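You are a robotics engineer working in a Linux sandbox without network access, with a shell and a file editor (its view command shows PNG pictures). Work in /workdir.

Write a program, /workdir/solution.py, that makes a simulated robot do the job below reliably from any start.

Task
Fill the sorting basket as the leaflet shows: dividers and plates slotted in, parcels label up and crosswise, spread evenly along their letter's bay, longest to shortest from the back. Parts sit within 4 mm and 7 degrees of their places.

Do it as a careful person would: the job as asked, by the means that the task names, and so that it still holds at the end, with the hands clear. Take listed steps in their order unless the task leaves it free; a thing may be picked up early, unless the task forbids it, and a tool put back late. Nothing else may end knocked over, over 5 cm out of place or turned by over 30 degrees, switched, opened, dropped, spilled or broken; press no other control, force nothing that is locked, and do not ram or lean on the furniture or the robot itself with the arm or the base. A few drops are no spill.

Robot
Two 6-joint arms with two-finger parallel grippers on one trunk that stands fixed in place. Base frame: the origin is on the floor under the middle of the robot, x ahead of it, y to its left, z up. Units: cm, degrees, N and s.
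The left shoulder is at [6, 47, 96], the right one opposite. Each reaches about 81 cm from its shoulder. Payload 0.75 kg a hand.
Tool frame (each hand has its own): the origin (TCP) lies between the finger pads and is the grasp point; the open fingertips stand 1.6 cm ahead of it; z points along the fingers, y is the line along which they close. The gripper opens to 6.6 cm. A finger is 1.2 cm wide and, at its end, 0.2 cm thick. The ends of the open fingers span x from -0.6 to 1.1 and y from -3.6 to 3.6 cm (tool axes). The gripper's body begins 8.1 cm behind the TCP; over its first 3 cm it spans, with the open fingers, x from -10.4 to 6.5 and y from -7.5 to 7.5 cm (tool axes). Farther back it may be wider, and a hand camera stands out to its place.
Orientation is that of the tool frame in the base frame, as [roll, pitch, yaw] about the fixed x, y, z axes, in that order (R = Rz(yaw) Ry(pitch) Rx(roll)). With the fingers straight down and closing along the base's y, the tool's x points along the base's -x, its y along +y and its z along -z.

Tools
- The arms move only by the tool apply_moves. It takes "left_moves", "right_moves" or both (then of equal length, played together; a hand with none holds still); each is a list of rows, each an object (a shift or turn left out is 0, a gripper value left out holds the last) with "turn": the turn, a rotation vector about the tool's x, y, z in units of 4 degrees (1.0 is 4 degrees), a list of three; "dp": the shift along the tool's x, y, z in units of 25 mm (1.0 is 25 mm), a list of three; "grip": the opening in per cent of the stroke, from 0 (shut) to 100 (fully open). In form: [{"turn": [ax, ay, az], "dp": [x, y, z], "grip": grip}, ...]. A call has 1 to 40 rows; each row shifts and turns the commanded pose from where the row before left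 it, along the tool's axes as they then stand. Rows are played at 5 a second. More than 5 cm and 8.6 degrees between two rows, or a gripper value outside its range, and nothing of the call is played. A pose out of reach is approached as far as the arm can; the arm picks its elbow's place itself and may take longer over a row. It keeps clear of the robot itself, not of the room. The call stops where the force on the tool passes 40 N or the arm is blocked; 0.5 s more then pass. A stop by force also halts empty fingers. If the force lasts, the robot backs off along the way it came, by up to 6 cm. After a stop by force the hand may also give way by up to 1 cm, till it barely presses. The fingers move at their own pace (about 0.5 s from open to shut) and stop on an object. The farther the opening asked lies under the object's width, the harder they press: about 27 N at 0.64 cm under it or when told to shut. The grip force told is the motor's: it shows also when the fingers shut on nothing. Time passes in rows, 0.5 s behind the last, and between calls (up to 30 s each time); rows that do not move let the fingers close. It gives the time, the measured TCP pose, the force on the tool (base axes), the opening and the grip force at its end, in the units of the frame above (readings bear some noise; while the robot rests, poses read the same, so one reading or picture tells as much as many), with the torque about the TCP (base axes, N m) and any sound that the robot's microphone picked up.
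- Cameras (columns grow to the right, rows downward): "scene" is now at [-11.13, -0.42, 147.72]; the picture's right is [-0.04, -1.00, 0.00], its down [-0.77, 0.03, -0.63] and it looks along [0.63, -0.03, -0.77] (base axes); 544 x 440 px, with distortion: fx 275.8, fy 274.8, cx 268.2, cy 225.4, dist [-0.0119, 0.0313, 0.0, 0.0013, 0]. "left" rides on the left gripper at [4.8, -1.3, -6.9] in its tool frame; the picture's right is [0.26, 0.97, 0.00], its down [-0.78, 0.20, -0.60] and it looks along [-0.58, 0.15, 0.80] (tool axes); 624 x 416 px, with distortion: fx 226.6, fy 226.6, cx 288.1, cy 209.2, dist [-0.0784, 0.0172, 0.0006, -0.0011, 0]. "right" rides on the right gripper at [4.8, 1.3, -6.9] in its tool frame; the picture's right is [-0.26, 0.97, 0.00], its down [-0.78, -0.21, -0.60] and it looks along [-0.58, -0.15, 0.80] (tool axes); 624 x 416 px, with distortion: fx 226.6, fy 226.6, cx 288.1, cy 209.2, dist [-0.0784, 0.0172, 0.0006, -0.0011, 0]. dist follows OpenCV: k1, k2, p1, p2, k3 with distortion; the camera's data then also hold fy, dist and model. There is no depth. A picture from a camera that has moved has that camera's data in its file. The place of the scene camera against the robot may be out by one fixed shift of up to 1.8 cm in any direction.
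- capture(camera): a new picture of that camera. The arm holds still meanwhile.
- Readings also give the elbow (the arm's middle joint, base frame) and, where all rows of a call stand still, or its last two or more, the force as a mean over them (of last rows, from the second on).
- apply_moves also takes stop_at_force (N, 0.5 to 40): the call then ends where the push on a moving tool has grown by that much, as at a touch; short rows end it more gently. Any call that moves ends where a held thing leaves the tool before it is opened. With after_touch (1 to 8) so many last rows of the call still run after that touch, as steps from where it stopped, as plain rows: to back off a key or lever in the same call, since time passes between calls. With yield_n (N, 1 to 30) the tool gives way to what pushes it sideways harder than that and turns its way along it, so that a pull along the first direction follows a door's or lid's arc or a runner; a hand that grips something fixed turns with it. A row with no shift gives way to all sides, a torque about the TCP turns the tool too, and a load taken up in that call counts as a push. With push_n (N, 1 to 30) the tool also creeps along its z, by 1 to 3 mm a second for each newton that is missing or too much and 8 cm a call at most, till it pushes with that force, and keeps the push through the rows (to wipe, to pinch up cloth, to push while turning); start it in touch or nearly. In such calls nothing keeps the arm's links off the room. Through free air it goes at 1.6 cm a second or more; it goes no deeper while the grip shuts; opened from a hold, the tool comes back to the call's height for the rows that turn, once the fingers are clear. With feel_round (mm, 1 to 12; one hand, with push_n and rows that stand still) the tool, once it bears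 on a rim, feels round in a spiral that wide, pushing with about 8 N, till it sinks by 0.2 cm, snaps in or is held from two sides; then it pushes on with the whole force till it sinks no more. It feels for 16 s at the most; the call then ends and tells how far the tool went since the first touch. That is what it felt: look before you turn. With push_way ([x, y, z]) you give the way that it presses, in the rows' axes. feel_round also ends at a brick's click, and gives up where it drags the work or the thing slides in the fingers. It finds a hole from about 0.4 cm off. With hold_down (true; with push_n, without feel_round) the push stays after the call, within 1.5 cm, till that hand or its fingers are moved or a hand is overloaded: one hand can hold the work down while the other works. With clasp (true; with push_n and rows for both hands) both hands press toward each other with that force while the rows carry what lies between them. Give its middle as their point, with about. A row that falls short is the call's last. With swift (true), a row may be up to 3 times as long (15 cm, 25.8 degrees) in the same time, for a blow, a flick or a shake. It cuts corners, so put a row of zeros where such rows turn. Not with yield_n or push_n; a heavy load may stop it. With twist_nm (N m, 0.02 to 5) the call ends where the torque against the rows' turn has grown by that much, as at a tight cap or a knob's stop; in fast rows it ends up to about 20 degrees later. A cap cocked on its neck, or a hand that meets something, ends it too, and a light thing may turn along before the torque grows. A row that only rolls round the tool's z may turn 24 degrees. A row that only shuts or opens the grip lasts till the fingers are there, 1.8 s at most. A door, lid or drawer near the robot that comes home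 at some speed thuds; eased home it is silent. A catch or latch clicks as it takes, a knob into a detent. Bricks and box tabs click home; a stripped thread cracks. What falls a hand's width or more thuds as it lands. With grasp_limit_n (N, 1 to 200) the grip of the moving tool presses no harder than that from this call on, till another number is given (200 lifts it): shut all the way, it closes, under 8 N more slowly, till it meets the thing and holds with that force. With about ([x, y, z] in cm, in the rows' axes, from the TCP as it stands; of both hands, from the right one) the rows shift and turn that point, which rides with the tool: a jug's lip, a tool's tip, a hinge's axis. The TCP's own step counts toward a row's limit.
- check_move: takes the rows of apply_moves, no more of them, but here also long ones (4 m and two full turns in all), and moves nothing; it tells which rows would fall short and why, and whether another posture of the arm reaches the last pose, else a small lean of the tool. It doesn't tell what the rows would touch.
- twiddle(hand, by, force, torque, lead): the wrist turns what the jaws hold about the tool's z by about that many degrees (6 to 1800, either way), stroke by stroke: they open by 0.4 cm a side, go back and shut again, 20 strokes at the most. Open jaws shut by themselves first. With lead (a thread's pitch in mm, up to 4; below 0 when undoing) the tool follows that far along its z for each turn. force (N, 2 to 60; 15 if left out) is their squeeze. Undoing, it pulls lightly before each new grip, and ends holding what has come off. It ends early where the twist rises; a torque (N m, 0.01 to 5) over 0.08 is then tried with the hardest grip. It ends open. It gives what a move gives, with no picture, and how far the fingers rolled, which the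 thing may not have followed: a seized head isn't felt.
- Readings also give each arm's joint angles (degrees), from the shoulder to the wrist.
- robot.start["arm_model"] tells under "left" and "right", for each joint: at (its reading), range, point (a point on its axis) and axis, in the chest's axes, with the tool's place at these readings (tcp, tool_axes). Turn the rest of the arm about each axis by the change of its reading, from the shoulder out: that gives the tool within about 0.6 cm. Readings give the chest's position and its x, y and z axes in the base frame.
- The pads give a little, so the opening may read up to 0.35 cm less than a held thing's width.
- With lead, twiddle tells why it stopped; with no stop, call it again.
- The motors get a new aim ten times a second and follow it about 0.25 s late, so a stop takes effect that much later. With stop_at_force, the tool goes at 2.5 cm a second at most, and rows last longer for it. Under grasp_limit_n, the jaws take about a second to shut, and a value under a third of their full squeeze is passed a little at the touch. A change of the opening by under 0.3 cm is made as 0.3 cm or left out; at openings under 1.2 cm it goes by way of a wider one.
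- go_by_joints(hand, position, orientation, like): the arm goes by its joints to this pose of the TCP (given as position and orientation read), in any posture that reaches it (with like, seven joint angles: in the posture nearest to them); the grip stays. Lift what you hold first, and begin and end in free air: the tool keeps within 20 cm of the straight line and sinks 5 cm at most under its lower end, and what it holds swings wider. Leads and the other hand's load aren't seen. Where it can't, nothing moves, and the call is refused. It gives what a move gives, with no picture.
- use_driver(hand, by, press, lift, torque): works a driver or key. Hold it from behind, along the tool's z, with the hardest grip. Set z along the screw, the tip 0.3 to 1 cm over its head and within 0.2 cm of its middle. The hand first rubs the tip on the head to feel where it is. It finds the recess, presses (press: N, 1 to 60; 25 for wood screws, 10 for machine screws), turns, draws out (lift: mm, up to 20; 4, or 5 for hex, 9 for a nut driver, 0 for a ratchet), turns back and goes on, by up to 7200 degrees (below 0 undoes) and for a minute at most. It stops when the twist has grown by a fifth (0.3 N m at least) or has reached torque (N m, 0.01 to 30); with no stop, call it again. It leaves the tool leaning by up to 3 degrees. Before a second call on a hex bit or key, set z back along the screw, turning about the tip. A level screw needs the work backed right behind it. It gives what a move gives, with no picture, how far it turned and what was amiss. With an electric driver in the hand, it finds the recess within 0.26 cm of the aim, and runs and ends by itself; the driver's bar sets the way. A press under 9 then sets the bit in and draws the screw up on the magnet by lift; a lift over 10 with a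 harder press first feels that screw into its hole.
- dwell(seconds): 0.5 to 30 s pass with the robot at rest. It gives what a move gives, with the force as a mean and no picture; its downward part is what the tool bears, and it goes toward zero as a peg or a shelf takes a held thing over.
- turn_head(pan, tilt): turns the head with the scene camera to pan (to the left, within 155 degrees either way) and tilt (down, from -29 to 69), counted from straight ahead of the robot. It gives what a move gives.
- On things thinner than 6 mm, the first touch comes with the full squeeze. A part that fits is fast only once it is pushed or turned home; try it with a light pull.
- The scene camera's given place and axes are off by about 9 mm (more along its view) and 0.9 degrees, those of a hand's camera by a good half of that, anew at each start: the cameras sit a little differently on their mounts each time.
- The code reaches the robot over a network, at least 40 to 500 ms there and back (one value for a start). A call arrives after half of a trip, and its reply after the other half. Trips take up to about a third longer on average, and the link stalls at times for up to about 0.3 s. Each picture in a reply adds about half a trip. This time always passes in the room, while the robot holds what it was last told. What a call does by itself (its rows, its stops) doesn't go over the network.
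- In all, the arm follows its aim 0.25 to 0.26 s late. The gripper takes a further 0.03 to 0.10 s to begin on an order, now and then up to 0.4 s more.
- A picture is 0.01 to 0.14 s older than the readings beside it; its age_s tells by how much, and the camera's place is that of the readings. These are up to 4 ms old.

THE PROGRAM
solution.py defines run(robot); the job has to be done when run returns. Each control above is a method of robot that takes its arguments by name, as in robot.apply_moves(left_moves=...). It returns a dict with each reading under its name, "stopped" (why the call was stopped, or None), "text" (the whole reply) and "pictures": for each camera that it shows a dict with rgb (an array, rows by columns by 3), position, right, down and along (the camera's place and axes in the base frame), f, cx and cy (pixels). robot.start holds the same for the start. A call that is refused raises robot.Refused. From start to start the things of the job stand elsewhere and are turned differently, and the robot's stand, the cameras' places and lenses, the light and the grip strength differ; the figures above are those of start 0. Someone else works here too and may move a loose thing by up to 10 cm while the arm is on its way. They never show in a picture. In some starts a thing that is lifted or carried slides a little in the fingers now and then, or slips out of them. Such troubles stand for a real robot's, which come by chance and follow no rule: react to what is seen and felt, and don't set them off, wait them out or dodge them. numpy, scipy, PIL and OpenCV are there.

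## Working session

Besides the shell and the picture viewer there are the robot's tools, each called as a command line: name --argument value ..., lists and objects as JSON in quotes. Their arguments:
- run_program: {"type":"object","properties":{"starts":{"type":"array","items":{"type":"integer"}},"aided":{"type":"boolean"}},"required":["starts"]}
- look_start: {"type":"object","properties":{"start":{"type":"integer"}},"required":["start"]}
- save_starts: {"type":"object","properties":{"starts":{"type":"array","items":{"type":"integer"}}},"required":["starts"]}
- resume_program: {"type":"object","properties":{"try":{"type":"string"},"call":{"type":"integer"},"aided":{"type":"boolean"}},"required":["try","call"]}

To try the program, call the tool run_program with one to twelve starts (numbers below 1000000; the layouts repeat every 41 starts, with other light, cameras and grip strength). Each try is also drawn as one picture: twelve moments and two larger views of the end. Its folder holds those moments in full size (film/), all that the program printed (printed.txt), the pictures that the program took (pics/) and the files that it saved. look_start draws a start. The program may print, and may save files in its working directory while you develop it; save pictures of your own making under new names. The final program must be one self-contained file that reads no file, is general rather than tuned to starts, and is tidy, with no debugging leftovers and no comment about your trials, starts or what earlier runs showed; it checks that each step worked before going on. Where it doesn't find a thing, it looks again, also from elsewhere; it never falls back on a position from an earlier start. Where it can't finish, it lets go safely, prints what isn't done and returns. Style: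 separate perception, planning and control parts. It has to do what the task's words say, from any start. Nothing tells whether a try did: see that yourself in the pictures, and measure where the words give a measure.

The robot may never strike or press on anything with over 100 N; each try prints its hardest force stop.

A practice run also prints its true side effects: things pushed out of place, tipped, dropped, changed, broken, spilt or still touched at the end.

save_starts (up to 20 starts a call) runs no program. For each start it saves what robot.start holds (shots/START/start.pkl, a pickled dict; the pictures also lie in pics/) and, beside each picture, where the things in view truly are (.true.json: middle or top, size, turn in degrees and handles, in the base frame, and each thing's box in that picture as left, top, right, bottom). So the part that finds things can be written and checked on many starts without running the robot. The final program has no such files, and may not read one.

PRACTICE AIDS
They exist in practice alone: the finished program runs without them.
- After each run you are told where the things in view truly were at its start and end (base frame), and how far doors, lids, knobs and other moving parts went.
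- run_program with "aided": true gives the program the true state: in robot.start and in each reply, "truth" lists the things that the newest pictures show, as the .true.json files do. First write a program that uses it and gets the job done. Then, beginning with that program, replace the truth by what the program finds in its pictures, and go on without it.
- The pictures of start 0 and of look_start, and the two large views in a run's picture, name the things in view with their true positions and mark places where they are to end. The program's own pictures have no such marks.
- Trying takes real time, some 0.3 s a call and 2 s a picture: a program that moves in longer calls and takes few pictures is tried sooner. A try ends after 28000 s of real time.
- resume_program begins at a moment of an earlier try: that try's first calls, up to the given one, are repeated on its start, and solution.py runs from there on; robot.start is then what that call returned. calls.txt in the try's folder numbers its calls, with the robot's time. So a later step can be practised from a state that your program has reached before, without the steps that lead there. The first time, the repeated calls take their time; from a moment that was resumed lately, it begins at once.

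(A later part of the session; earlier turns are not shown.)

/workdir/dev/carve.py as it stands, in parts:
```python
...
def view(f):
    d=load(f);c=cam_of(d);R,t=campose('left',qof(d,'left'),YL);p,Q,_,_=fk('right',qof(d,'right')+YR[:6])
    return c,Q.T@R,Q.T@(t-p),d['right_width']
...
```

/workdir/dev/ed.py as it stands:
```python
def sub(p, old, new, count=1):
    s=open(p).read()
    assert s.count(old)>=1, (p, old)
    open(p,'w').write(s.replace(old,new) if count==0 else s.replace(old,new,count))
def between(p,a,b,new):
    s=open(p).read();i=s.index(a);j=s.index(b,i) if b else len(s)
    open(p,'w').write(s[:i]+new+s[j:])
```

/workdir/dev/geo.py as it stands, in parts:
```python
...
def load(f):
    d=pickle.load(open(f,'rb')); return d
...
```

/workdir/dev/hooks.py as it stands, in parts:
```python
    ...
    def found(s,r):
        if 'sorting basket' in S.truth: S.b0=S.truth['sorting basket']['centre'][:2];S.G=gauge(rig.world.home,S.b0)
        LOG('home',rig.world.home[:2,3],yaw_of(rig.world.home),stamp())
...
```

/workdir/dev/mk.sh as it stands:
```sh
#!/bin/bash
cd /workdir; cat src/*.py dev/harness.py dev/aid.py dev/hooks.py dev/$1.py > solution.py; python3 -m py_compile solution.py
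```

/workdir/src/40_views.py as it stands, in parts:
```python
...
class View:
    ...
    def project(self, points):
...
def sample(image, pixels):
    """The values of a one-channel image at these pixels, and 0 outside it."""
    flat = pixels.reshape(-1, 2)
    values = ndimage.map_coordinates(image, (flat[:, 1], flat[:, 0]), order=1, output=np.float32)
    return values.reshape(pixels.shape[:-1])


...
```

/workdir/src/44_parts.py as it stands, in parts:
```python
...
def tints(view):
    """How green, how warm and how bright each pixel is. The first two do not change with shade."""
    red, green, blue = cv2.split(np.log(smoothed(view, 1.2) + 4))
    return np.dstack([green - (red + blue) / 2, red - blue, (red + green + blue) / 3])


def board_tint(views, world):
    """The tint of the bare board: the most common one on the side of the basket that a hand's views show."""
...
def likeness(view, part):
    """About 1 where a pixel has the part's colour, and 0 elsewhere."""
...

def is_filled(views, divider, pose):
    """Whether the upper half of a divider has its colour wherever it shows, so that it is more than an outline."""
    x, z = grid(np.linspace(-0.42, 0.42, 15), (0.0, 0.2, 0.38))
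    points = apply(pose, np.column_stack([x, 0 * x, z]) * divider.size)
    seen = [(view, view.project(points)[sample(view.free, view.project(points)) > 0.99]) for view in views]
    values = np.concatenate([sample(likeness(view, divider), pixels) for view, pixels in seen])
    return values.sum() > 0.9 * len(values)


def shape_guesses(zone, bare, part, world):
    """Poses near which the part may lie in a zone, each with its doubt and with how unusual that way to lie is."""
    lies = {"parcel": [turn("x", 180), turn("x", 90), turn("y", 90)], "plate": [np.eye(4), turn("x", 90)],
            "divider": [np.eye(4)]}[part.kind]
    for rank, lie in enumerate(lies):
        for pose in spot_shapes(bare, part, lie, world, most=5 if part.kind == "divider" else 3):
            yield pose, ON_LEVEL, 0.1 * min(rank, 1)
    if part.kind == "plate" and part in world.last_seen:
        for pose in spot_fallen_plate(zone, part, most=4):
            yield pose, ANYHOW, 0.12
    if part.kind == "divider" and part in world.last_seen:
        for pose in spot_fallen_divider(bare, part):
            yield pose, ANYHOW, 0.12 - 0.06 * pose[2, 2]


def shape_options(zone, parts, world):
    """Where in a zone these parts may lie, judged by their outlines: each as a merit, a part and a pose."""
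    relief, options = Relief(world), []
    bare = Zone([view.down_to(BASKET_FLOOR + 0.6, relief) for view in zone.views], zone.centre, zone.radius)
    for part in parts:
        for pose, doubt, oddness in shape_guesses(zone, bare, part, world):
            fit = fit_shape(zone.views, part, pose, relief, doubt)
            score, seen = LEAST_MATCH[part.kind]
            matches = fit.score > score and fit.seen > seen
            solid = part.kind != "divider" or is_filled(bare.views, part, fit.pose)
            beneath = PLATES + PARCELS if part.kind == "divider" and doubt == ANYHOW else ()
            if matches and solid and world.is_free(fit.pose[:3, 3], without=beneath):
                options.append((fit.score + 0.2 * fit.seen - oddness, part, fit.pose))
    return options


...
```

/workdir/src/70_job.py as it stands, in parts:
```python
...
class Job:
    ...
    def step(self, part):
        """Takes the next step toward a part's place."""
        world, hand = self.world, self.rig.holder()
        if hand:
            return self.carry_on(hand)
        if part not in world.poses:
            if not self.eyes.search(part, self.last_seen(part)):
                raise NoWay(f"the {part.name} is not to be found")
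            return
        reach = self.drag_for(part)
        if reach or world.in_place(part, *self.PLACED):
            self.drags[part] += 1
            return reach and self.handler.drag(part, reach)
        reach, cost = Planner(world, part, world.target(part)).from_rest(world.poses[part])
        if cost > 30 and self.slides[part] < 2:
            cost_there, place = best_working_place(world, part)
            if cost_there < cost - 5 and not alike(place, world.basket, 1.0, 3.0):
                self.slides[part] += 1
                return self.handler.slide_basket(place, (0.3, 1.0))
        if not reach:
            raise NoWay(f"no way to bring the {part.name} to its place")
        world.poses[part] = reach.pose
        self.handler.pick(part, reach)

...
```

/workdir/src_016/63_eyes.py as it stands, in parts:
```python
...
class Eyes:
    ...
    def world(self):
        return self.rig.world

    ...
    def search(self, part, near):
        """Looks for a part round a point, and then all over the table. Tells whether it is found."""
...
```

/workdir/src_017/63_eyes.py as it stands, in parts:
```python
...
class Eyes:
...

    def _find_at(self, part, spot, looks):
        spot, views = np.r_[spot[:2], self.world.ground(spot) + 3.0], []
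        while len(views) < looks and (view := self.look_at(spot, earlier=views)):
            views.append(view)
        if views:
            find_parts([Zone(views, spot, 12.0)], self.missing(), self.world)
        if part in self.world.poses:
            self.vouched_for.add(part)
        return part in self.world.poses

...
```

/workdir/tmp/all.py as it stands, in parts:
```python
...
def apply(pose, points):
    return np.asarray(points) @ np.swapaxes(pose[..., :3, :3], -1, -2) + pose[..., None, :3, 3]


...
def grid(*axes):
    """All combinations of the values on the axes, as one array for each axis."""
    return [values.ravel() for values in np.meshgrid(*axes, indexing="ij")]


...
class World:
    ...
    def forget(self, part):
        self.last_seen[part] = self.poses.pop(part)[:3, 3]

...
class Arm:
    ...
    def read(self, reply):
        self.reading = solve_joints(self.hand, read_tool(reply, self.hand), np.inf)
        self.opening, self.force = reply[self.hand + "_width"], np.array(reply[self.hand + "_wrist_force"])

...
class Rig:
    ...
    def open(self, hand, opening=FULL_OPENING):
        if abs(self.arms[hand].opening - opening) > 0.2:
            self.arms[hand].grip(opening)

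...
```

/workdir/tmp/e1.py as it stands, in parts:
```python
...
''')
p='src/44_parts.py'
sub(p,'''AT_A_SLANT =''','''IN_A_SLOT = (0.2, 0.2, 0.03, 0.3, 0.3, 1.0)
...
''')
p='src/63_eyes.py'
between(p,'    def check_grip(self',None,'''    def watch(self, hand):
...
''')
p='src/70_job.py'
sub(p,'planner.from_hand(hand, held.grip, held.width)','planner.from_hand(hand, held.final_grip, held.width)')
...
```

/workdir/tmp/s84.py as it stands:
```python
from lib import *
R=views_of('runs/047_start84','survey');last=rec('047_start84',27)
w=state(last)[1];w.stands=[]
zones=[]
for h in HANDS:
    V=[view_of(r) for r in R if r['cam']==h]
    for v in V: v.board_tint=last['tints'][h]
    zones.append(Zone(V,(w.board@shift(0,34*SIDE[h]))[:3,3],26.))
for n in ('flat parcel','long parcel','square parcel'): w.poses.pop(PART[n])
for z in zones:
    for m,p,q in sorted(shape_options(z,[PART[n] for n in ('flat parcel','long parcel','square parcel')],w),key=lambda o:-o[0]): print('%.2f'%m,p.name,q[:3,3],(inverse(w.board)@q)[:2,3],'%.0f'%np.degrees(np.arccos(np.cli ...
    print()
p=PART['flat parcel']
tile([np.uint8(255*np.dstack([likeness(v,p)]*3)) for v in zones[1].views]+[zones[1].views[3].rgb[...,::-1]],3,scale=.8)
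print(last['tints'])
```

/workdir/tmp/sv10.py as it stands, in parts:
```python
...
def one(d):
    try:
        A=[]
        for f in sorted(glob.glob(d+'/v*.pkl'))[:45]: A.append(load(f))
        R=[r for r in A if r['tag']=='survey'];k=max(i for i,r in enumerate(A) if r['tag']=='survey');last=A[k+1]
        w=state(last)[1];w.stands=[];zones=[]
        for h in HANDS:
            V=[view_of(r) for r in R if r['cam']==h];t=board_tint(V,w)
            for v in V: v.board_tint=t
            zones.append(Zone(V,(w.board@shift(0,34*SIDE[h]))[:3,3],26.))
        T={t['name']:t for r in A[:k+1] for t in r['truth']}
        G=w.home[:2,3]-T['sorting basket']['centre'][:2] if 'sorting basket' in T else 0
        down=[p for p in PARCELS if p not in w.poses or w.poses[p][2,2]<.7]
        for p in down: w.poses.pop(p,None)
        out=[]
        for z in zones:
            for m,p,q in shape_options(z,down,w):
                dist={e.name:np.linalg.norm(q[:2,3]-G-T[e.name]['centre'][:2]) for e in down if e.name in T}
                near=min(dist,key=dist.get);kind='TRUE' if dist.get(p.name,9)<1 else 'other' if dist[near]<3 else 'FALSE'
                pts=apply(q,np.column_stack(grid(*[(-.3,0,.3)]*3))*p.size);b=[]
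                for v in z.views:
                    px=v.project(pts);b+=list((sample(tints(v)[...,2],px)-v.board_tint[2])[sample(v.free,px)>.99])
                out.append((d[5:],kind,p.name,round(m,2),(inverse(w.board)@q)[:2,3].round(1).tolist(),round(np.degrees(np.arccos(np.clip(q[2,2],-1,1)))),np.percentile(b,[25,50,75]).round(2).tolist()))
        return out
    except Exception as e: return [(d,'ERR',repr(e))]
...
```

```bash
cd /workdir && python3 - <<'E'
import sys;sys.path.insert(0,'dev')
from ed import *
p='src/44_parts.py'
between(p,'def is_filled(','def shape_guesses','''def looks_right(views, part, pose):
    """Whether there is more to a part than an outline: a divider has its colour throughout, and a parcel is dark."""
    x, z = grid(np.linspace(-0.42, 0.42, 15), (0.0, 0.2, 0.38))
    points = apply(pose, np.column_stack([x, 0 * x, z]) * part.size)
    seen = [(view, view.project(points)[sample(view.free, view.project(points)) > 0.99]) for view in views]
    if part.kind == "parcel":
        bright = np.concatenate([sample(tints(view)[..., 2], pixels) - view.board_tint[2] for view, pixels in seen])
        return (bright > 0.4).sum() <= 0.5 * len(bright)
    values = np.concatenate([sample(likeness(view, part), pixels) for view, pixels in seen])
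    return part.kind == "plate" or values.sum() > 0.9 * len(values)


''')
sub(p,'''            matches = fit.score > score and fit.seen > seen
            solid = part.kind != "divider" or is_filled(bare.views, part, fit.pose)
''','''            matches = fit.score > score and fit.seen > seen and looks_right(bare.views, part, fit.pose)
''')
sub(p,'if matches and solid and world','if matches and world')
E
grep -n "def sample" -A12 src/40_views.py; grep -n -E "^26[3-9] |^27[01] " -A1 runs/047_start90/trace.txt | cut -c1-260; sed -n '/def grip(/,/def [a-z]*(self/p;/def draw_up/,/^    def [a-z_]*(self.*):$/p' src/60_arm.py
```

```text
91:def sample(image, pixels):
92-    """The values of a one-channel image at these pixels, and 0 outside it."""
93-    flat = pixels.reshape(-1, 2)
94-    values = ndimage.map_coordinates(image, (flat[:, 1], flat[:, 0]), order=1, output=np.float32)
95-    return values.reshape(pixels.shape[:-1])
96-
97-
98-@functools.lru_cache(maxsize=4)
99-def smoothed(view, sigma):
100-    return cv2.GaussianBlur(view.rgb.astype(np.float32), (0, 0), sigma)
101-
102-
103-def redness(view, sigma=0.8):
351:263 558.0 result plate C {'right_moves': 9} ["right joints allow a turn about the tool's z of: [100.0, -250.0]"]
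352-    right cmd [ 2.  35.7 72.4 49.8 75.5 75.1] read-cmd [ 0.3  2.4 -0.8 -0.9  0.2  0.9] lag [ 0.15  0.17 -0.39] F [ 6.3 -0.1 -0.5] J [2.3, 38.1, 0.0, 71.6, 48.9, 75.8, 76.0]
353:265 559.4 confirm plate B {'right_moves': 1, 'grasp_limit_n': 200.0} ["right joints allow a turn about the tool's z of: [100.0, -250.0]"]
354:266 561.2 confirm plate B {'right_moves': 6} ["right joints allow a turn about the tool's z of: [100.0, -240.0]"]
355-    right cmd [ 2.2 45.4 69.9 51.2 71.9 69.6] read-cmd [ 0.1  0.8  0.3 -0.6  0.5  0.6] lag [-0.11  0.03  0.67] F [-3.  -0.9  1.8] J [2.2, 46.2, 0.0, 70.2, 50.6, 72.3, 70.3]
356:267 563.5 confirm plate B {'right_moves': 8} ["right joints allow a turn about the tool's z of: [100.0, -240.0]"]
357-    right cmd [ 4.9 52.5 67.5 53.2 67.4 66.9] read-cmd [-0.2  0.9  0.3 -0.8  0.3  0.8] lag [ 0.04 -0.27  0.56] F [-4.2  0.5  1.7] J [4.6, 53.4, 0.0, 67.8, 52.4, 67.6, 67.7]
358:268 564.4 confirm plate B {'right_moves': 1, 'grasp_limit_n': 200.0} ["right joints allow a turn about the tool's z of: [100.0, -240.0]", 'stops so far: 1, the hardest at 40 N', 'stopped in row 1 (right hand): the force on the tool passed its limit at 40 N
359:269 565.4 confirm plate B {'right_moves': 1, 'grasp_limit_n': 200.0} ["right joints allow a turn about the tool's z of: [100.0, -240.0]", 'stops so far: 1, the hardest at 40 N']
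360:270 567.0 confirm plate B {'right_moves': 4} ["right joints allow a turn about the tool's z of: [100.0, -240.0]", 'stops so far: 1, the hardest at 40 N']
361-    right cmd [ 4.6 49.5 68.2 52.  68.9 69.3] read-cmd [ 0.   2.5  0.3  0.  -0.8 -0.7] lag [-0.01 -0.01 -0.91] F [ 5.9  0.7 -2.8] J [4.6, 52.0, 0.0, 68.5, 52.1, 68.1, 68.6]
362:271 568.4 confirm plate B {'right_moves': 4} ["right joints allow a turn about the tool's z of: [100.0, -240.0]", 'stops so far: 1, the hardest at 40 N']
363-    right cmd [ 4.6 48.4 67.3 51.7 69.5 70.2] read-cmd [-0.   2.5  1.  -0.2 -0.8 -0.4] lag [-0.38 -0.09 -1.3 ] F [ 0.6  1.  -1.4] J [4.6, 51.0, 0.0, 68.3, 51.5, 68.8, 69.7]
    def draw_up(self, height):
        """Raises the tool in short steps. At a jam it gives way sideways and pulls harder. Tells whether it got up."""
        start, jams = self.tool, 0
        while (risen := (self.tool - start)[2, 3]) < height and jams < 3:
            self.line(shift(z=risen + 1.3 + 0.6 * jams) @ start, 0.9, free=False)
            if (self.tool - start)[2, 3] < risen + 0.4:
                start, jams = shift(*0.03 * self.force[:2].clip(-12, 12)) @ start, jams + 1
                self.relax()
        return jams < 3

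    def settle(self, goal, tolerance, point=(0, 0, 0), tries=8, free=True):
    def grip(self, opening, limit=200.0):
        """Opens or shuts the fingers, pressing with no more than the limit. If a stop halts them, they start again."""
        row = {"grip": float(np.clip(100 * opening / FULL_OPENING, 0, 100))}
        for _ in range(3):
            reply = self.robot.apply_moves(**{self.hand + "_moves": [row]}, grasp_limit_n=limit)
            self.read(reply)
            if not reply["stopped"]:
                return
            self.command = self.at_ease
```

```bash
cd /workdir && python3 - <<'E'
import sys;sys.path.insert(0,'dev')
from ed import *
p='src/63_eyes.py'
sub(p,'''    def _find_at(self''','''    def search_anew(self, part):
        """Looks once more for a part whose pose is in doubt, and keeps that pose only if no other is found."""
        pose = self.world.poses[part]
        self.world.forget(part)
        if not self.search(part, pose[:3, 3]):
            self.world.poses[part] = pose

    def _find_at(self''')
p='src/70_job.py'
sub(p,'''        if not reach:
            raise NoWay''','''        if not reach:
            self.eyes.search_anew(part)
            raise NoWay''')
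E
PYTHONPATH=dev:$PYTHONPATH python3 tmp/s84.py; cat tmp/sv9.py | head -40
```

```text
0.82 long parcel [31.14 43.7  77.3 ] [-13.5   37.53] 180
0.81 square parcel [39.94 33.66 77.4 ] [-4.71 27.49] 180

0.79 flat parcel [ 40.11 -21.75  76.76] [ -4.55 -27.91] 180

{'right': array([0.07, 0.03, 4.39], dtype=float32), 'left': array([ 0.06, -0.1 ,  4.34], dtype=float32)}
exec(open('/workdir/dev/lib.py').read())
ims=[]
for d,ns in (('023_start4',(55,56)),):
    w2=state(rec(d,ns[-1]+1))[1]
    for n in ns:
        v,w=state(rec(d,n));ims.append(overlay(v,w2))
    v,w=state(rec(d,89));ims.append(overlay(v,w))
d='023_start10'
for n in (89,93,98):
    r=rec(d,n);v,w=state(r);h,p,q=held_of(r)
    ims.append(crop_overlay(v,[(apply(q,shape_of(p)),(0,255,255))],q[:3,3],half=52,z=4))
    vv=v.past_fingers(r['tools'][h],r['opening'][h],2);pad=r['tools'][h]@shift(*PAD);shape=apply(inverse(pad)@q,shape_of(p))
    print(n,unit((q-v.pose)[:3,3])@q[:3,:3],[(round(f.score,2),round(f.seen,2),to_vector(inverse(pad)@f.pose).round(1)) for f in [fit_outline([vv],[likeness(vv,p)],shape,pad@turn('y',s),(.2,.2,.2,3,6,3),(.7,.5,.4,.3,.3,.3),r['tools'][h],count=80) for s in (0,12,-12)]])
    ims[-1]=np.hstack([ims[-1],cv2.resize(cv2.cvtColor((cv2.getRectSubPix(np.float32(likeness(vv,p)*vv.free*.8+.2*(1-vv.free)),(104,104),tuple(v.project(q[None,:3,3])[0]))*255).astype(np.uint8),cv2.COLOR_GRAY2BGR),(208,416))])
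tile(ims,3,scale=.85)
```

```bash
cd /workdir && python3 - <<'E'
s=open('tmp/sv10.py').read()
s=s.replace("pts=apply(q,np.column_stack(grid(*[(-.3,0,.3)]*3))*p.size);b=[]","x,zz=grid(np.linspace(-0.42, 0.42, 15), (0.0, 0.2, 0.38));pts=apply(q,np.column_stack([x,0*x,zz])*p.size);b=[]")
s=s.replace("np.percentile(b,[25,50,75]).round(2).tolist()","[round(float(np.median(b)),2),round(float(np.mean(np.array(b)>.4)),2)]")
open('tmp/sv10.py','w').write(s)
E
export OMP_NUM_THREADS=1 OPENBLAS_NUM_THREADS=1; time PYTHONPATH=dev:$PYTHONPATH timeout 560 python3 tmp/sv10.py; python3 - <<'E'
import pickle,numpy as np
O=pickle.load(open('/workdir/tmp/sv10.pkl','rb'))
print(len({o[0] for o in O}))
for o in O:
    if o[1] in('FALSE','ERR'): print(o)
T=[o for o in O if o[1]=='TRUE' and o[5]>170];print(len(T),np.percentile([o[3] for o in T],[0,2,10,50]),np.percentile([o[6] for o in T],[0,50,90,98,100],axis=0))
print(sorted(T,key=lambda o:-o[6][0])[:5])
E
```

```text
73
done
73
('030_start113', 'FALSE', 'flat parcel', np.float64(0.57), [-12.5, 40.9], 90, [0.12, 0.0])
('030_start72', 'FALSE', 'flat parcel', np.float64(0.57), [-12.7, 40.9], 90, [0.06, 0.0])
('037_start73', 'FALSE', 'flat parcel', np.float64(0.5), [-13.5, 41.0], 90, [0.11, 0.03])
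219 [0.65 0.68 0.73 0.82] [[-0.76  0.  ]
 [-0.16  0.02]
 [ 0.21  0.21]
 [ 0.25  0.3 ]
 [ 0.32  0.37]]
[('030_start57', 'TRUE', 'long parcel', np.float64(0.82), [-13.5, 37.4], 180, [0.32, 0.37]), ('026_start23', 'TRUE', 'long parcel', np.float64(0.85), [-13.5, 37.6], 180, [0.29, 0.26]), ('029_start86', 'TRUE', 'long parcel', np.float64(0.81), [-13.6, 37.5], 180, [0.29, 0.34]), ('027_start27', 'TRUE', 'long parcel', np.float64(0.83), [-13.5, 37.6], 180, [0.26, 0.21]), ('028_start48', 'TRUE', 'long parcel', np.float64(0.88), [-13.5, 37.6], 180, [0.25, 0.31])]
real	5m40.772s
user	10m10.615s
sys	0m54.112s
```

```bash
cd /workdir && sed -i 's/return (bright > 0.4).sum() <= 0.5 \* len(bright)/return (bright > 0.4).sum() <= 0.65 * len(bright)/' src/44_parts.py && cat src/*.py > solution.py && grep -n -E '.{121,}' solution.py; python3 tmp/unused.py; python3 -m pyflakes solution.py 2>&1 | head; wc -l solution.py; grep -n -i -E "open\(|pickle|start [0-9]|trial|run [0-9]|debug|TODO|print\(" solution.py | grep -v "rig.open\|\.open(" ; cat src/10_geometry.py | head -50; cat src/30_kit.py | sed -n 26,126p
```

```text
['__hash__', '__eq__', '__getitem__', '__post_init__', '_']
_other_ways {'openings'}
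python3.13: No module named pyflakes
3043 solution.py
1258:    def is_open(parcel, view, pose):
1265:                if is_open(parcel, view, pose)]
1269:            if is_open(parcel, view, pose):
1945:        trial = world.with_basket(place)
1946:        planner, pose = Planner(trial, part, trial.target(part)), trial.poses[part]
2308:    def open(self, hand, opening=FULL_OPENING):
2903:            print(f"trouble: {mishap}")
2994:            print(reason)
3013:                todo = [part for part in self.undone() if part in step]
3014:                self.attempt(self.bring_basket_near, todo)
3015:                for part in todo:
3039:        print(f"Not in place: {undone}." if undone else "The basket is filled as the leaflet shows.")
"""Fill the sorting basket as its leaflet shows.

Lengths are in cm and angles in degrees. A pose is a 4 x 4 matrix, and most helpers also take stacks of poses.
The file has five parts: geometry and models, perception, planning, control, and the job itself.
"""
import collections
import contextlib
import copy
import functools
import itertools
from dataclasses import dataclass, field, replace

import cv2
import numpy as np
from scipy import ndimage
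from scipy.optimize import least_squares
from scipy.spatial import cKDTree
from scipy.spatial.transform import Rotation


class Trouble(Exception):
    """A step could not be done as planned."""


# ======================================================================================================================
# Geometry
# ======================================================================================================================

def shift(x=0.0, y=0.0, z=0.0):
    """The pose that only shifts."""
    x, y, z = np.broadcast_arrays(x, y, z)
    out = np.tile(np.eye(4), x.shape + (1, 1))
    out[..., :3, 3] = np.stack([x, y, z], axis=-1)
    return out


def turn(axis, angle):
    """The pose that only turns, about the axis 'x', 'y' or 'z'."""
    angle = np.radians(angle)
    i, j = {"x": (1, 2), "y": (2, 0), "z": (0, 1)}[axis]
    out = np.tile(np.eye(4), np.shape(angle) + (1, 1))
    out[..., i, i] = out[..., j, j] = np.cos(angle)
    out[..., j, i] = np.sin(angle)
    out[..., i, j] = -np.sin(angle)
    return out


def make_pose(rotation, position):
    out = np.eye(4)
    out[:3, :3], out[:3, 3] = rotation, position
                  (0.3, -0.39)]]}


@dataclass(eq=False)
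class Part:
    name: str
    kind: str
    size: np.ndarray
    place: np.ndarray  # in the basket frame
    letter: str = ""
    letter_height: float = 0.0
    label_skew: float = 0.0


def divider(name, y):
    return Part(name, "divider", np.array([27.2, 0.4, 7.8]), flat_pose(0, y, 3.9, 0))


def plate(letter):
    place = flat_pose(POCKET_X, BAY_Y[letter], POCKET_FLOOR + 2.75, -90)
    return Part(f"plate {letter}", "plate", np.array([4.0, 0.4, 5.5]), place, letter)


def parcel(name, letter, x, size, *label):
    place = flat_pose(x, BAY_Y[letter], size[2] / 2, -90)
    return Part(f"{name} parcel", "parcel", np.array(size), place, letter, *label)


# What the leaflet shows, in the order of its steps.
DIVIDERS = [divider("left divider", SLOT_Y), divider("right divider", -SLOT_Y)]
PLATES = [plate("A"), plate("C"), plate("B")]
PARCELS = [parcel("thick", "A", 8.68, (8.9, 4.9, 4.0), 2.01, -2.0),
           parcel("flat", "A", 1.68, (7.7, 4.1, 1.9), 1.97, 0.0),
           parcel("tiny", "A", -9.48, (4.7, 2.9, 1.8), 1.52, 1.7),
           parcel("roll", "A", -4.3, (6.5, 3.0, 2.4), 1.57, 0.0),
           parcel("long", "B", 7.9, (9.1, 4.5, 3.0), 2.2, 0.0),
           parcel("short", "B", -0.03, (6.9, 3.9, 2.6), 2.2, 1.0),
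           parcel("slim", "B", -7.9, (5.5, 2.9, 2.0), 1.66, 0.0),
           parcel("wide", "C", 7.98, (8.5, 5.3, 2.6), 2.07, -1.1),
           parcel("square", "C", -0.12, (6.1, 4.9, 3.2), 2.11, 0.0),
           parcel("stubby", "C", -8.03, (4.9, 3.3, 2.8), 1.84, 1.1)]
PARTS = DIVIDERS + PLATES + PARCELS


FLIPS = np.array([np.eye(4), turn("z", 180), turn("x", 180), turn("y", 180)])  # a box looks the same after these


def turned_like(pose, model):
    """Of the two ways round in which a divider or a plate looks the same, the one that is nearer to a model."""
    return pose if pose[:3, 0] @ model[:3, 0] > 0 else pose @ FLIPS[1]


def is_upright(part, pose):
    """Whether this is a divider or a plate that stands on its edge."""
    return part.kind != "parcel" and abs(pose[2, 2]) > 0.7


def has_toppled(part, pose):
    """Whether this is a divider that leans or lies."""
    return part.kind == "divider" and pose[2, 2] < 0.99


def is_hole(index):
    """Whether the basket's floor has a hole at these (row, half column) numbers; its middle has a blank patch."""
    row, column = np.moveaxis(index, -1, 0)
    blank = (row >= -2) & (row <= 3) & (column >= -12) & (column <= 14)
    return (abs(row) <= 14) & (abs(column) <= 38) & ((row + column) % 2 == 0) & ~blank


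def basket_height(x, y):
    """The height of the basket over its floor at places in its frame, and not a number beside it."""
    corner = 1.5
    beyond = np.hypot(np.maximum(abs(x) - FLOOR_HALF[0] + corner, 0), np.maximum(abs(y) - FLOOR_HALF[1] + corner, 0))
    height = np.interp(beyond - corner, [0, 1.7, 2.0, 3.45], [0, 8.9, RIM_TOP, RIM_TOP], right=np.nan)
    height = np.where((abs(x) < 5.4) & (height > 10), 11.3, height)
    height = np.where((abs(x) > 11.6) & (abs(abs(y) - SLOT_Y) < 0.5), np.maximum(height, RIB_TOP), height)
    pocket = (abs(x - POCKET_X) < 0.6) & (abs(wrap(y, BAY_Y["A"])) < 2.35) & (abs(y) < 15)
    return np.where(pocket, POCKET_TOP, height)


def rounded_outline(half, radius, z):
    """Points round a level rectangle with round corners."""
    angle = np.radians(np.linspace(0, 90, 4))
    quarter = np.column_stack([half[0] - radius + radius * np.cos(angle), half[1] - radius + radius * np.sin(angle)])
    flat = np.vstack([quarter * signs for signs in ((1, 1), (-1, 1), (-1, -1), (1, -1))])
    return np.column_stack([flat, np.full(len(flat), z)])


BASKET_SHAPE = np.vstack([rounded_outline(RIM_HALF, 4.0, RIM_TOP - 0.2), rounded_outline(FLOOR_HALF + 0.2, 1.5, -0.4)])
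# Points on the outer edge of the rim, beside the corners, handles and pockets, each with its outward direction.
RIM_EDGE = np.array([(-15.55, y, 10.45, -1, 0, 0) for y in np.arange(-15, 15.1, 1.25)]
                    + [(15.55, side * y, 10.45, 1, 0, 0) for side in (1, -1) for y in (3.5, 4.5, 5.5, 6.5, 7.5, 15)]
                    + [(end * x, side * 19.33, 10.45, 0, side, 0) for side in (1, -1) for end in (1, -1)
                       for x in (6.5, 7.5, 8.5, 9.5, 10.5, 11.5)])


def shape_of(part):
    """Points whose hull is the part."""
    half = part.size / 2
    if part.kind == "parcel":
        return np.vstack([rounded_outline(half - inset, 0.45 - inset, sign * (half[2] - drop))
```

```bash
cd /workdir && sed -i 's/\btrial\b/there/g' src/54_basket_plans.py && sed -n 29,38p src/54_basket_plans.py && dev/mk.sh e10 && cp -r src src_048
```

```text
def best_working_place(world, part):
    """The basket's place at which a part is most easily brought into it, with the cost of that."""
    best = np.inf, world.basket
    for place in working_places(world, part.kind):
        there = world.with_basket(place)
        planner, pose = Planner(there, part, there.target(part)), there.poses[part]
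        cost = 0.0 if planner.drag_from(pose) else planner.from_rest(pose)[1]
        best = min(best, (cost + 0.3 * difference(place, world.basket)[0], place), key=lambda option: option[0])
    return best
```

run_program --starts '[84,94,97,102,104,111]' --aided true

```text
start 84: the program ran to its end; ended at 1297 s after 699 calls; force stops 0; side effects: none; picture: runs/048_start84/film.png
truly, at the start (base frame, cm): basket divider middle [45.0, -30.0, 79.7], turned -90.0 degrees; basket divider middle [45.0, -35.2, 79.7], turned -90.0 degrees; blue letter plate middle [50.0, -21.5, 78.5], turned -90.0 degrees; green letter plate middle [59.0, -21.5, 78.5], turned -90.0 degrees; yellow letter plate middle [54.5, -21.5, 78.5], turned -90.0 degrees; thick parcel middle [47.8, 45.1, 77.8], turned 35.0 degrees; flat parcel middle [40.5, -22.0, 76.7], turned -98.0 degrees; roll parcel middle [33.4, 32.7, 77.0], turned -101.0 degrees; tiny parcel middle [56.6, 35.9, 76.7], turned -123.0 degrees; long parcel middle [31.5, 43.5, 77.3], turned -95.0 degrees; short parcel middle [49.2, 32.8, 77.1], turned -86.0 degrees; slim parcel middle [39.5, 42.7, 76.8], turned -89.0 degrees; wide parcel middle [31.5, -22.0, 77.1], turned -83.0 degrees; square parcel middle [40.3, 33.5, 77.4], turned -94.0 degrees; stubby parcel middle [58.2, 44.0, 77.2], turned -75.0 degrees; sorting basket middle [46.2, 6.0, 82.2], turned -90.0 degrees
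truly, at the end (base frame, cm): basket divider middle [46.4, 11.7, 80.1], turned -90.0 degrees; basket divider middle [46.1, 0.5, 80.1], turned -90.0 degrees; blue letter plate middle [61.3, 17.3, 89.8], turned -90.0 degrees; green letter plate middle [61.4, 6.1, 89.8], turned -90.0 degrees; yellow letter plate middle [61.4, -5.1, 89.8], turned -90.0 degrees; thick parcel middle [55.0, 17.3, 78.2], turned -89.0 degrees; flat parcel middle [47.9, 17.3, 77.1], turned -90.0 degrees; roll parcel middle [41.9, 17.2, 77.4], turned -90.0 degrees; tiny parcel middle [36.6, 17.2, 77.1], turned -90.0 degrees; long parcel middle [54.3, 6.0, 77.7], turned -89.0 degrees; short parcel middle [46.4, 6.0, 77.5], turned -90.0 degrees; slim parcel middle [38.5, 6.0, 77.2], turned -88.0 degrees; wide parcel middle [54.3, -5.1, 77.5], turned -90.0 degrees; square parcel middle [46.3, -4.9, 77.8], turned -89.0 degrees; stubby parcel middle [38.3, -5.2, 77.6], turned -89.0 degrees
truly, parts that move: right drawer of the table slides from 0 (shut) to 310 (open) mm: 0 at the start, 0 to 0 on the way, 0 at the end; left drawer of the table slides from 0 (shut) to 310 (open) mm: 0 at the start, 0 to 0 on the way, 0 at the end
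The basket is filled as the leaflet shows.

start 94: the program ran to its end; ended at 2184 s after 1106 calls; force stops 1, the hardest at 42 N; side effects: none; picture: runs/048_start94/film.png
truly, at the start (base frame, cm): basket divider middle [40.0, -45.0, 79.7], turned -90.0 degrees; basket divider middle [40.0, -50.2, 79.7], turned -90.0 degrees; blue letter plate middle [45.0, -36.5, 78.5], turned -90.0 degrees; green letter plate middle [54.0, -36.5, 78.5], turned -90.0 degrees; yellow letter plate middle [49.5, -36.5, 78.5], turned -90.0 degrees; thick parcel middle [44.0, 28.5, 77.8], turned -84.0 degrees; flat parcel middle [35.5, -37.0, 76.7], turned -98.0 degrees; roll parcel middle [34.3, 24.7, 77.0], turned -177.0 degrees; tiny parcel middle [53.0, 17.0, 76.7], turned -100.0 degrees; long parcel middle [26.5, 28.5, 77.3], turned -95.0 degrees; short parcel middle [44.2, 17.8, 77.1], turned -86.0 degrees; slim parcel middle [35.0, 31.2, 76.8], turned 53.0 degrees; wide parcel middle [26.5, -37.0, 77.1], turned -83.0 degrees; square parcel middle [35.3, 18.5, 77.4], turned -94.0 degrees; stubby parcel middle [55.4, 25.9, 77.2], turned -164.0 degrees; leaflet middle [72.0, 24.9, 88.3], turned -88.0 degrees
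truly, at the end (base frame, cm): basket divider middle [41.5, -3.0, 80.1], turned -90.0 degrees; basket divider middle [39.6, -17.2, 81.5], turned -170.0 degrees; green letter plate middle [56.7, -8.6, 89.8], turned -90.0 degrees; yellow letter plate middle [56.7, -19.8, 89.8], turned -90.0 degrees; thick parcel middle [50.3, 2.5, 78.2], turned -89.0 degrees; flat parcel middle [43.2, 2.6, 77.1], turned -91.0 degrees; roll parcel middle [37.2, 2.5, 77.4], turned -90.0 degrees; tiny parcel middle [32.1, 2.7, 77.1], turned -92.0 degrees; long parcel middle [49.6, -8.6, 77.7], turned -91.0 degrees; short parcel middle [41.6, -8.6, 77.5], turned -89.0 degrees; slim parcel middle [33.7, -8.6, 77.2], turned -89.0 degrees; wide parcel middle [26.5, -36.9, 77.1], turned -83.0 degrees; square parcel middle [35.3, 18.6, 77.4], turned -94.0 degrees; stubby parcel middle [55.4, 26.0, 77.2], turned -164.0 degrees; sorting basket middle [41.6, -8.6, 82.2], turned -90.0 degrees; parcel kit board middle [40.0, -9.0, 76.9], turned -90.0 degrees
trouble: the right divider does not go in
trouble: the right divider does not go in
trouble: the right divider does not go in
trouble: the right divider does not go in
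trouble: the right divider does not go in
trouble: a move was stopped: stopped in row 9 (right hand): the force on the tool passed its limit at 42 N (the readings are from after the stop); the commanded pose is now the measured one
no way to bring the right divider to its place

start 97: the program ran to its end; ended at 1408 s after 708 calls; force stops 0; side effects: none; picture: runs/048_start97/film.png
truly, at the start (base frame, cm): basket divider middle [50.0, -50.0, 79.7], turned -90.0 degrees; basket divider middle [50.0, -55.2, 79.7], turned -90.0 degrees; blue letter plate middle [55.0, -41.5, 78.5], turned -90.0 degrees; green letter plate middle [64.0, -41.5, 78.5], turned -90.0 degrees; yellow letter plate middle [59.5, -41.5, 78.5], turned -90.0 degrees; thick parcel middle [54.0, 23.5, 77.8], turned -84.0 degrees; flat parcel middle [45.5, -42.0, 76.7], turned -98.0 degrees; roll parcel middle [36.5, 12.5, 77.0], turned -78.0 degrees; tiny parcel middle [63.0, 12.0, 76.7], turned -100.0 degrees; long parcel middle [36.5, 23.5, 77.3], turned -95.0 degrees; short parcel middle [54.2, 12.8, 77.1], turned -86.0 degrees; slim parcel middle [44.7, 21.5, 76.8], turned -81.0 degrees; wide parcel middle [36.5, -42.0, 77.1], turned -83.0 degrees; square parcel middle [45.3, 13.5, 77.4], turned -94.0 degrees; stubby parcel middle [63.2, 24.0, 77.2], turned -75.0 degrees
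truly, at the end (base frame, cm): basket divider middle [51.2, -8.4, 80.1], turned -90.0 degrees; basket divider middle [51.3, -19.7, 80.1], turned -90.0 degrees; blue letter plate middle [66.3, -2.8, 89.8], turned -90.0 degrees; green letter plate middle [66.3, -14.0, 89.8], turned -90.0 degrees; yellow letter plate middle [66.3, -25.3, 89.8], turned -90.0 degrees; thick parcel middle [59.8, -2.7, 78.2], turned -92.0 degrees; flat parcel middle [52.8, -3.0, 77.1], turned -89.0 degrees; roll parcel middle [46.9, -3.0, 77.4], turned -90.0 degrees; tiny parcel middle [41.6, -2.7, 77.1], turned -90.0 degrees; long parcel middle [59.0, -14.0, 77.7], turned -90.0 degrees; short parcel middle [51.0, -14.0, 77.5], turned -90.0 degrees; slim parcel middle [43.3, -13.9, 77.2], turned -90.0 degrees; wide parcel middle [59.1, -25.2, 77.5], turned -89.0 degrees; square parcel middle [50.9, -25.2, 77.8], turned -89.0 degrees; stubby parcel middle [43.1, -25.3, 77.6], turned -90.0 degrees
truly, parts that move: right drawer of the table slides from 0 (shut) to 310 (open) mm: 0 at the start, 0 to 0 on the way, 0 at the end; left drawer of the table slides from 0 (shut) to 310 (open) mm: 0 at the start, 0 to 0 on the way, 0 at the end
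The basket is filled as the leaflet shows.

start 102: the program ran to its end; ended at 1480 s after 640 calls; force stops 0; side effects: none; picture: runs/048_start102/film.png
truly, at the start (base frame, cm): basket divider middle [40.0, -50.0, 79.7], turned -90.0 degrees; basket divider middle [40.0, -55.2, 79.7], turned -90.0 degrees; blue letter plate middle [45.0, -41.5, 78.5], turned -90.0 degrees; green letter plate middle [54.0, -41.5, 78.5], turned -90.0 degrees; yellow letter plate middle [49.5, -41.5, 78.5], turned -90.0 degrees; thick parcel middle [44.0, 23.5, 77.8], turned -84.0 degrees; flat parcel middle [35.5, -42.0, 76.7], turned -98.0 degrees; roll parcel middle [26.5, 12.5, 77.0], turned -78.0 degrees; tiny parcel middle [53.0, 12.0, 76.7], turned -100.0 degrees; long parcel middle [26.5, 23.5, 77.3], turned -95.0 degrees; short parcel middle [44.2, 12.8, 77.1], turned -86.0 degrees; slim parcel middle [35.5, 19.8, 76.8], turned 3.0 degrees; wide parcel middle [26.5, -42.0, 77.1], turned -83.0 degrees; square parcel middle [35.3, 13.5, 77.4], turned -94.0 degrees; stubby parcel middle [54.8, 23.4, 77.2], turned -165.0 degrees; sorting basket middle [41.2, -14.0, 82.2], turned -90.0 degrees
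truly, at the end (base frame, cm): basket divider middle [41.2, -8.5, 80.1], turned -90.0 degrees; basket divider middle [41.2, -19.7, 80.1], turned -90.0 degrees; blue letter plate middle [56.3, -2.9, 89.8], turned -90.0 degrees; green letter plate middle [56.3, -14.1, 89.8], turned -91.0 degrees; yellow letter plate middle [56.3, -25.3, 89.8], turned -90.0 degrees; thick parcel middle [49.8, -3.0, 78.2], turned -89.0 degrees; flat parcel middle [42.8, -2.9, 77.1], turned -90.0 degrees; roll parcel middle [36.8, -3.1, 77.4], turned -91.0 degrees; tiny parcel middle [31.6, -2.9, 77.1], turned -92.0 degrees; long parcel middle [49.2, -14.2, 77.7], turned -90.0 degrees; short parcel middle [41.1, -14.1, 77.5], turned -91.0 degrees; slim parcel middle [33.2, -14.0, 77.2], turned -90.0 degrees; wide parcel middle [49.2, -25.2, 77.5], turned -87.0 degrees; square parcel middle [41.1, -25.3, 77.8], turned -90.0 degrees; stubby parcel middle [33.0, -25.3, 77.6], turned -92.0 degrees; sorting basket middle [41.2, -14.1, 82.2], turned -90.0 degrees
trouble: the fingers missed the tiny parcel
The basket is filled as the leaflet shows.

start 104: the program ran to its end; ended at 1366 s after 704 calls; force stops 0; side effects: none; picture: runs/048_start104/film.png
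truly, at the start (base frame, cm): basket divider middle [55.0, -40.0, 79.7], turned -90.0 degrees; basket divider middle [55.0, -45.2, 79.7], turned -90.0 degrees; blue letter plate middle [60.0, -31.5, 78.5], turned -90.0 degrees; green letter plate middle [69.0, -31.5, 78.5], turned -90.0 degrees; yellow letter plate middle [64.5, -31.5, 78.5], turned -90.0 degrees; thick parcel middle [59.0, 33.5, 77.8], turned -84.0 degrees; flat parcel middle [50.5, -32.0, 76.7], turned -98.0 degrees; roll parcel middle [41.5, 22.5, 77.0], turned -78.0 degrees; tiny parcel middle [68.0, 22.0, 76.7], turned -100.0 degrees; long parcel middle [41.5, 33.5, 77.3], turned -95.0 degrees; short parcel middle [59.2, 22.8, 77.1], turned -86.0 degrees; slim parcel middle [50.4, 33.0, 76.8], turned 25.0 degrees; wide parcel middle [41.5, -32.0, 77.1], turned -83.0 degrees; square parcel middle [50.3, 23.5, 77.4], turned -94.0 degrees; stubby parcel middle [68.0, 32.5, 77.2], turned 4.0 degrees; right drawer of the table middle [54.8, -34.0, 65.5], slid to 0.0 (shut 0.0, open 31.0)
truly, at the end (base frame, cm): basket divider middle [56.0, 1.6, 80.1], turned -90.0 degrees; basket divider middle [56.1, -9.6, 80.1], turned -90.0 degrees; blue letter plate middle [71.2, 7.1, 89.8], turned -90.0 degrees; green letter plate middle [71.2, -4.1, 89.8], turned -90.0 degrees; yellow letter plate middle [71.2, -15.2, 89.8], turned -90.0 degrees; thick parcel middle [64.9, 7.0, 78.2], turned -92.0 degrees; flat parcel middle [57.8, 7.2, 77.1], turned -89.0 degrees; roll parcel middle [51.9, 6.9, 77.4], turned -90.0 degrees; tiny parcel middle [46.6, 7.2, 77.1], turned -93.0 degrees; long parcel middle [64.1, -3.9, 77.7], turned -90.0 degrees; short parcel middle [56.1, -4.0, 77.5], turned -90.0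 degrees; slim parcel middle [48.1, -4.0, 77.2], turned -91.0 degrees; wide parcel middle [64.0, -15.2, 77.5], turned -89.0 degrees; square parcel middle [56.0, -15.2, 77.8], turned -89.0 degrees; stubby parcel middle [48.1, -15.1, 77.6], turned -91.0 degrees
truly, parts that move: right drawer of the table slides from 0 (shut) to 310 (open) mm: 0 at the start, 0 to 0 on the way, 0 at the end; left drawer of the table slides from 0 (shut) to 310 (open) mm: 0 at the start, 0 to 0 on the way, 0 at the end
trouble: a move was stopped: stopped in row 8 (left hand): the held thing left the tool; the commanded pose is now the measured one
The basket is filled as the leaflet shows.

start 111: the program ran to its end; ended at 1729 s after 859 calls; force stops 0; side effects: none; picture: runs/048_start111/film.png
truly, at the start (base frame, cm): basket divider middle [55.0, -45.0, 79.7], turned -90.0 degrees; basket divider middle [55.0, -50.2, 79.7], turned -90.0 degrees; blue letter plate middle [60.0, -36.5, 78.5], turned -90.0 degrees; green letter plate middle [69.0, -36.5, 78.5], turned -90.0 degrees; yellow letter plate middle [64.5, -36.5, 78.5], turned -90.0 degrees; thick parcel middle [59.0, 28.5, 77.8], turned -84.0 degrees; flat parcel middle [50.5, -37.0, 76.7], turned -98.0 degrees; roll parcel middle [44.0, 16.1, 77.0], turned -101.0 degrees; tiny parcel middle [68.0, 17.0, 76.7], turned -100.0 degrees; long parcel middle [41.5, 28.5, 77.3], turned -95.0 degrees; short parcel middle [57.9, 16.1, 77.1], turned 179.0 degrees; slim parcel middle [50.2, 29.5, 76.8], turned -104.0 degrees; wide parcel middle [38.1, -37.0, 77.1], turned 87.0 degrees; square parcel middle [50.3, 18.5, 77.4], turned -94.0 degrees; stubby parcel middle [68.2, 29.0, 77.2],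 turned -75.0 degrees; sorting basket middle [56.2, -9.0, 82.2], turned -90.0 degrees
truly, at the end (base frame, cm): basket divider middle [55.9, -3.5, 80.1], turned -90.0 degrees; basket divider middle [55.8, -14.7, 80.1], turned -90.0 degrees; blue letter plate middle [71.1, 2.2, 89.8], turned -90.0 degrees; green letter plate middle [71.1, -9.0, 89.8], turned -90.0 degrees; yellow letter plate middle [71.2, -20.2, 89.8], turned -90.0 degrees; thick parcel middle [65.0, 2.1, 78.2], turned -88.0 degrees; flat parcel middle [57.8, 2.1, 77.1], turned -90.0 degrees; roll parcel middle [51.8, 2.1, 77.4], turned -90.0 degrees; tiny parcel middle [46.4, 2.1, 77.1], turned -90.0 degrees; long parcel middle [64.0, -9.2, 77.7], turned -90.0 degrees; short parcel middle [56.1, -9.2, 77.5], turned -90.0 degrees; slim parcel middle [48.2, -9.1, 77.2], turned -88.0 degrees; wide parcel middle [64.1, -20.3, 77.5], turned -90.0 degrees; square parcel middle [56.1, -20.2, 77.8], turned -89.0 degrees; stubby parcel middle [48.0, -20.1, 77.6], turned -89.0 degrees
truly, parts that move: left drawer of the table slides from 0 (shut) to 310 (open) mm: 0 at the start, 0 to 0 on the way, 0 at the end; right drawer of the table slides from 0 (shut) to 310 (open) mm: 0 at the start, 0 to 0 on the way, 0 at the end
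trouble: a move was stopped: stopped in row 7 (left hand): the held thing left the tool; the commanded pose is now the measured one
The basket is filled as the leaflet shows.
```

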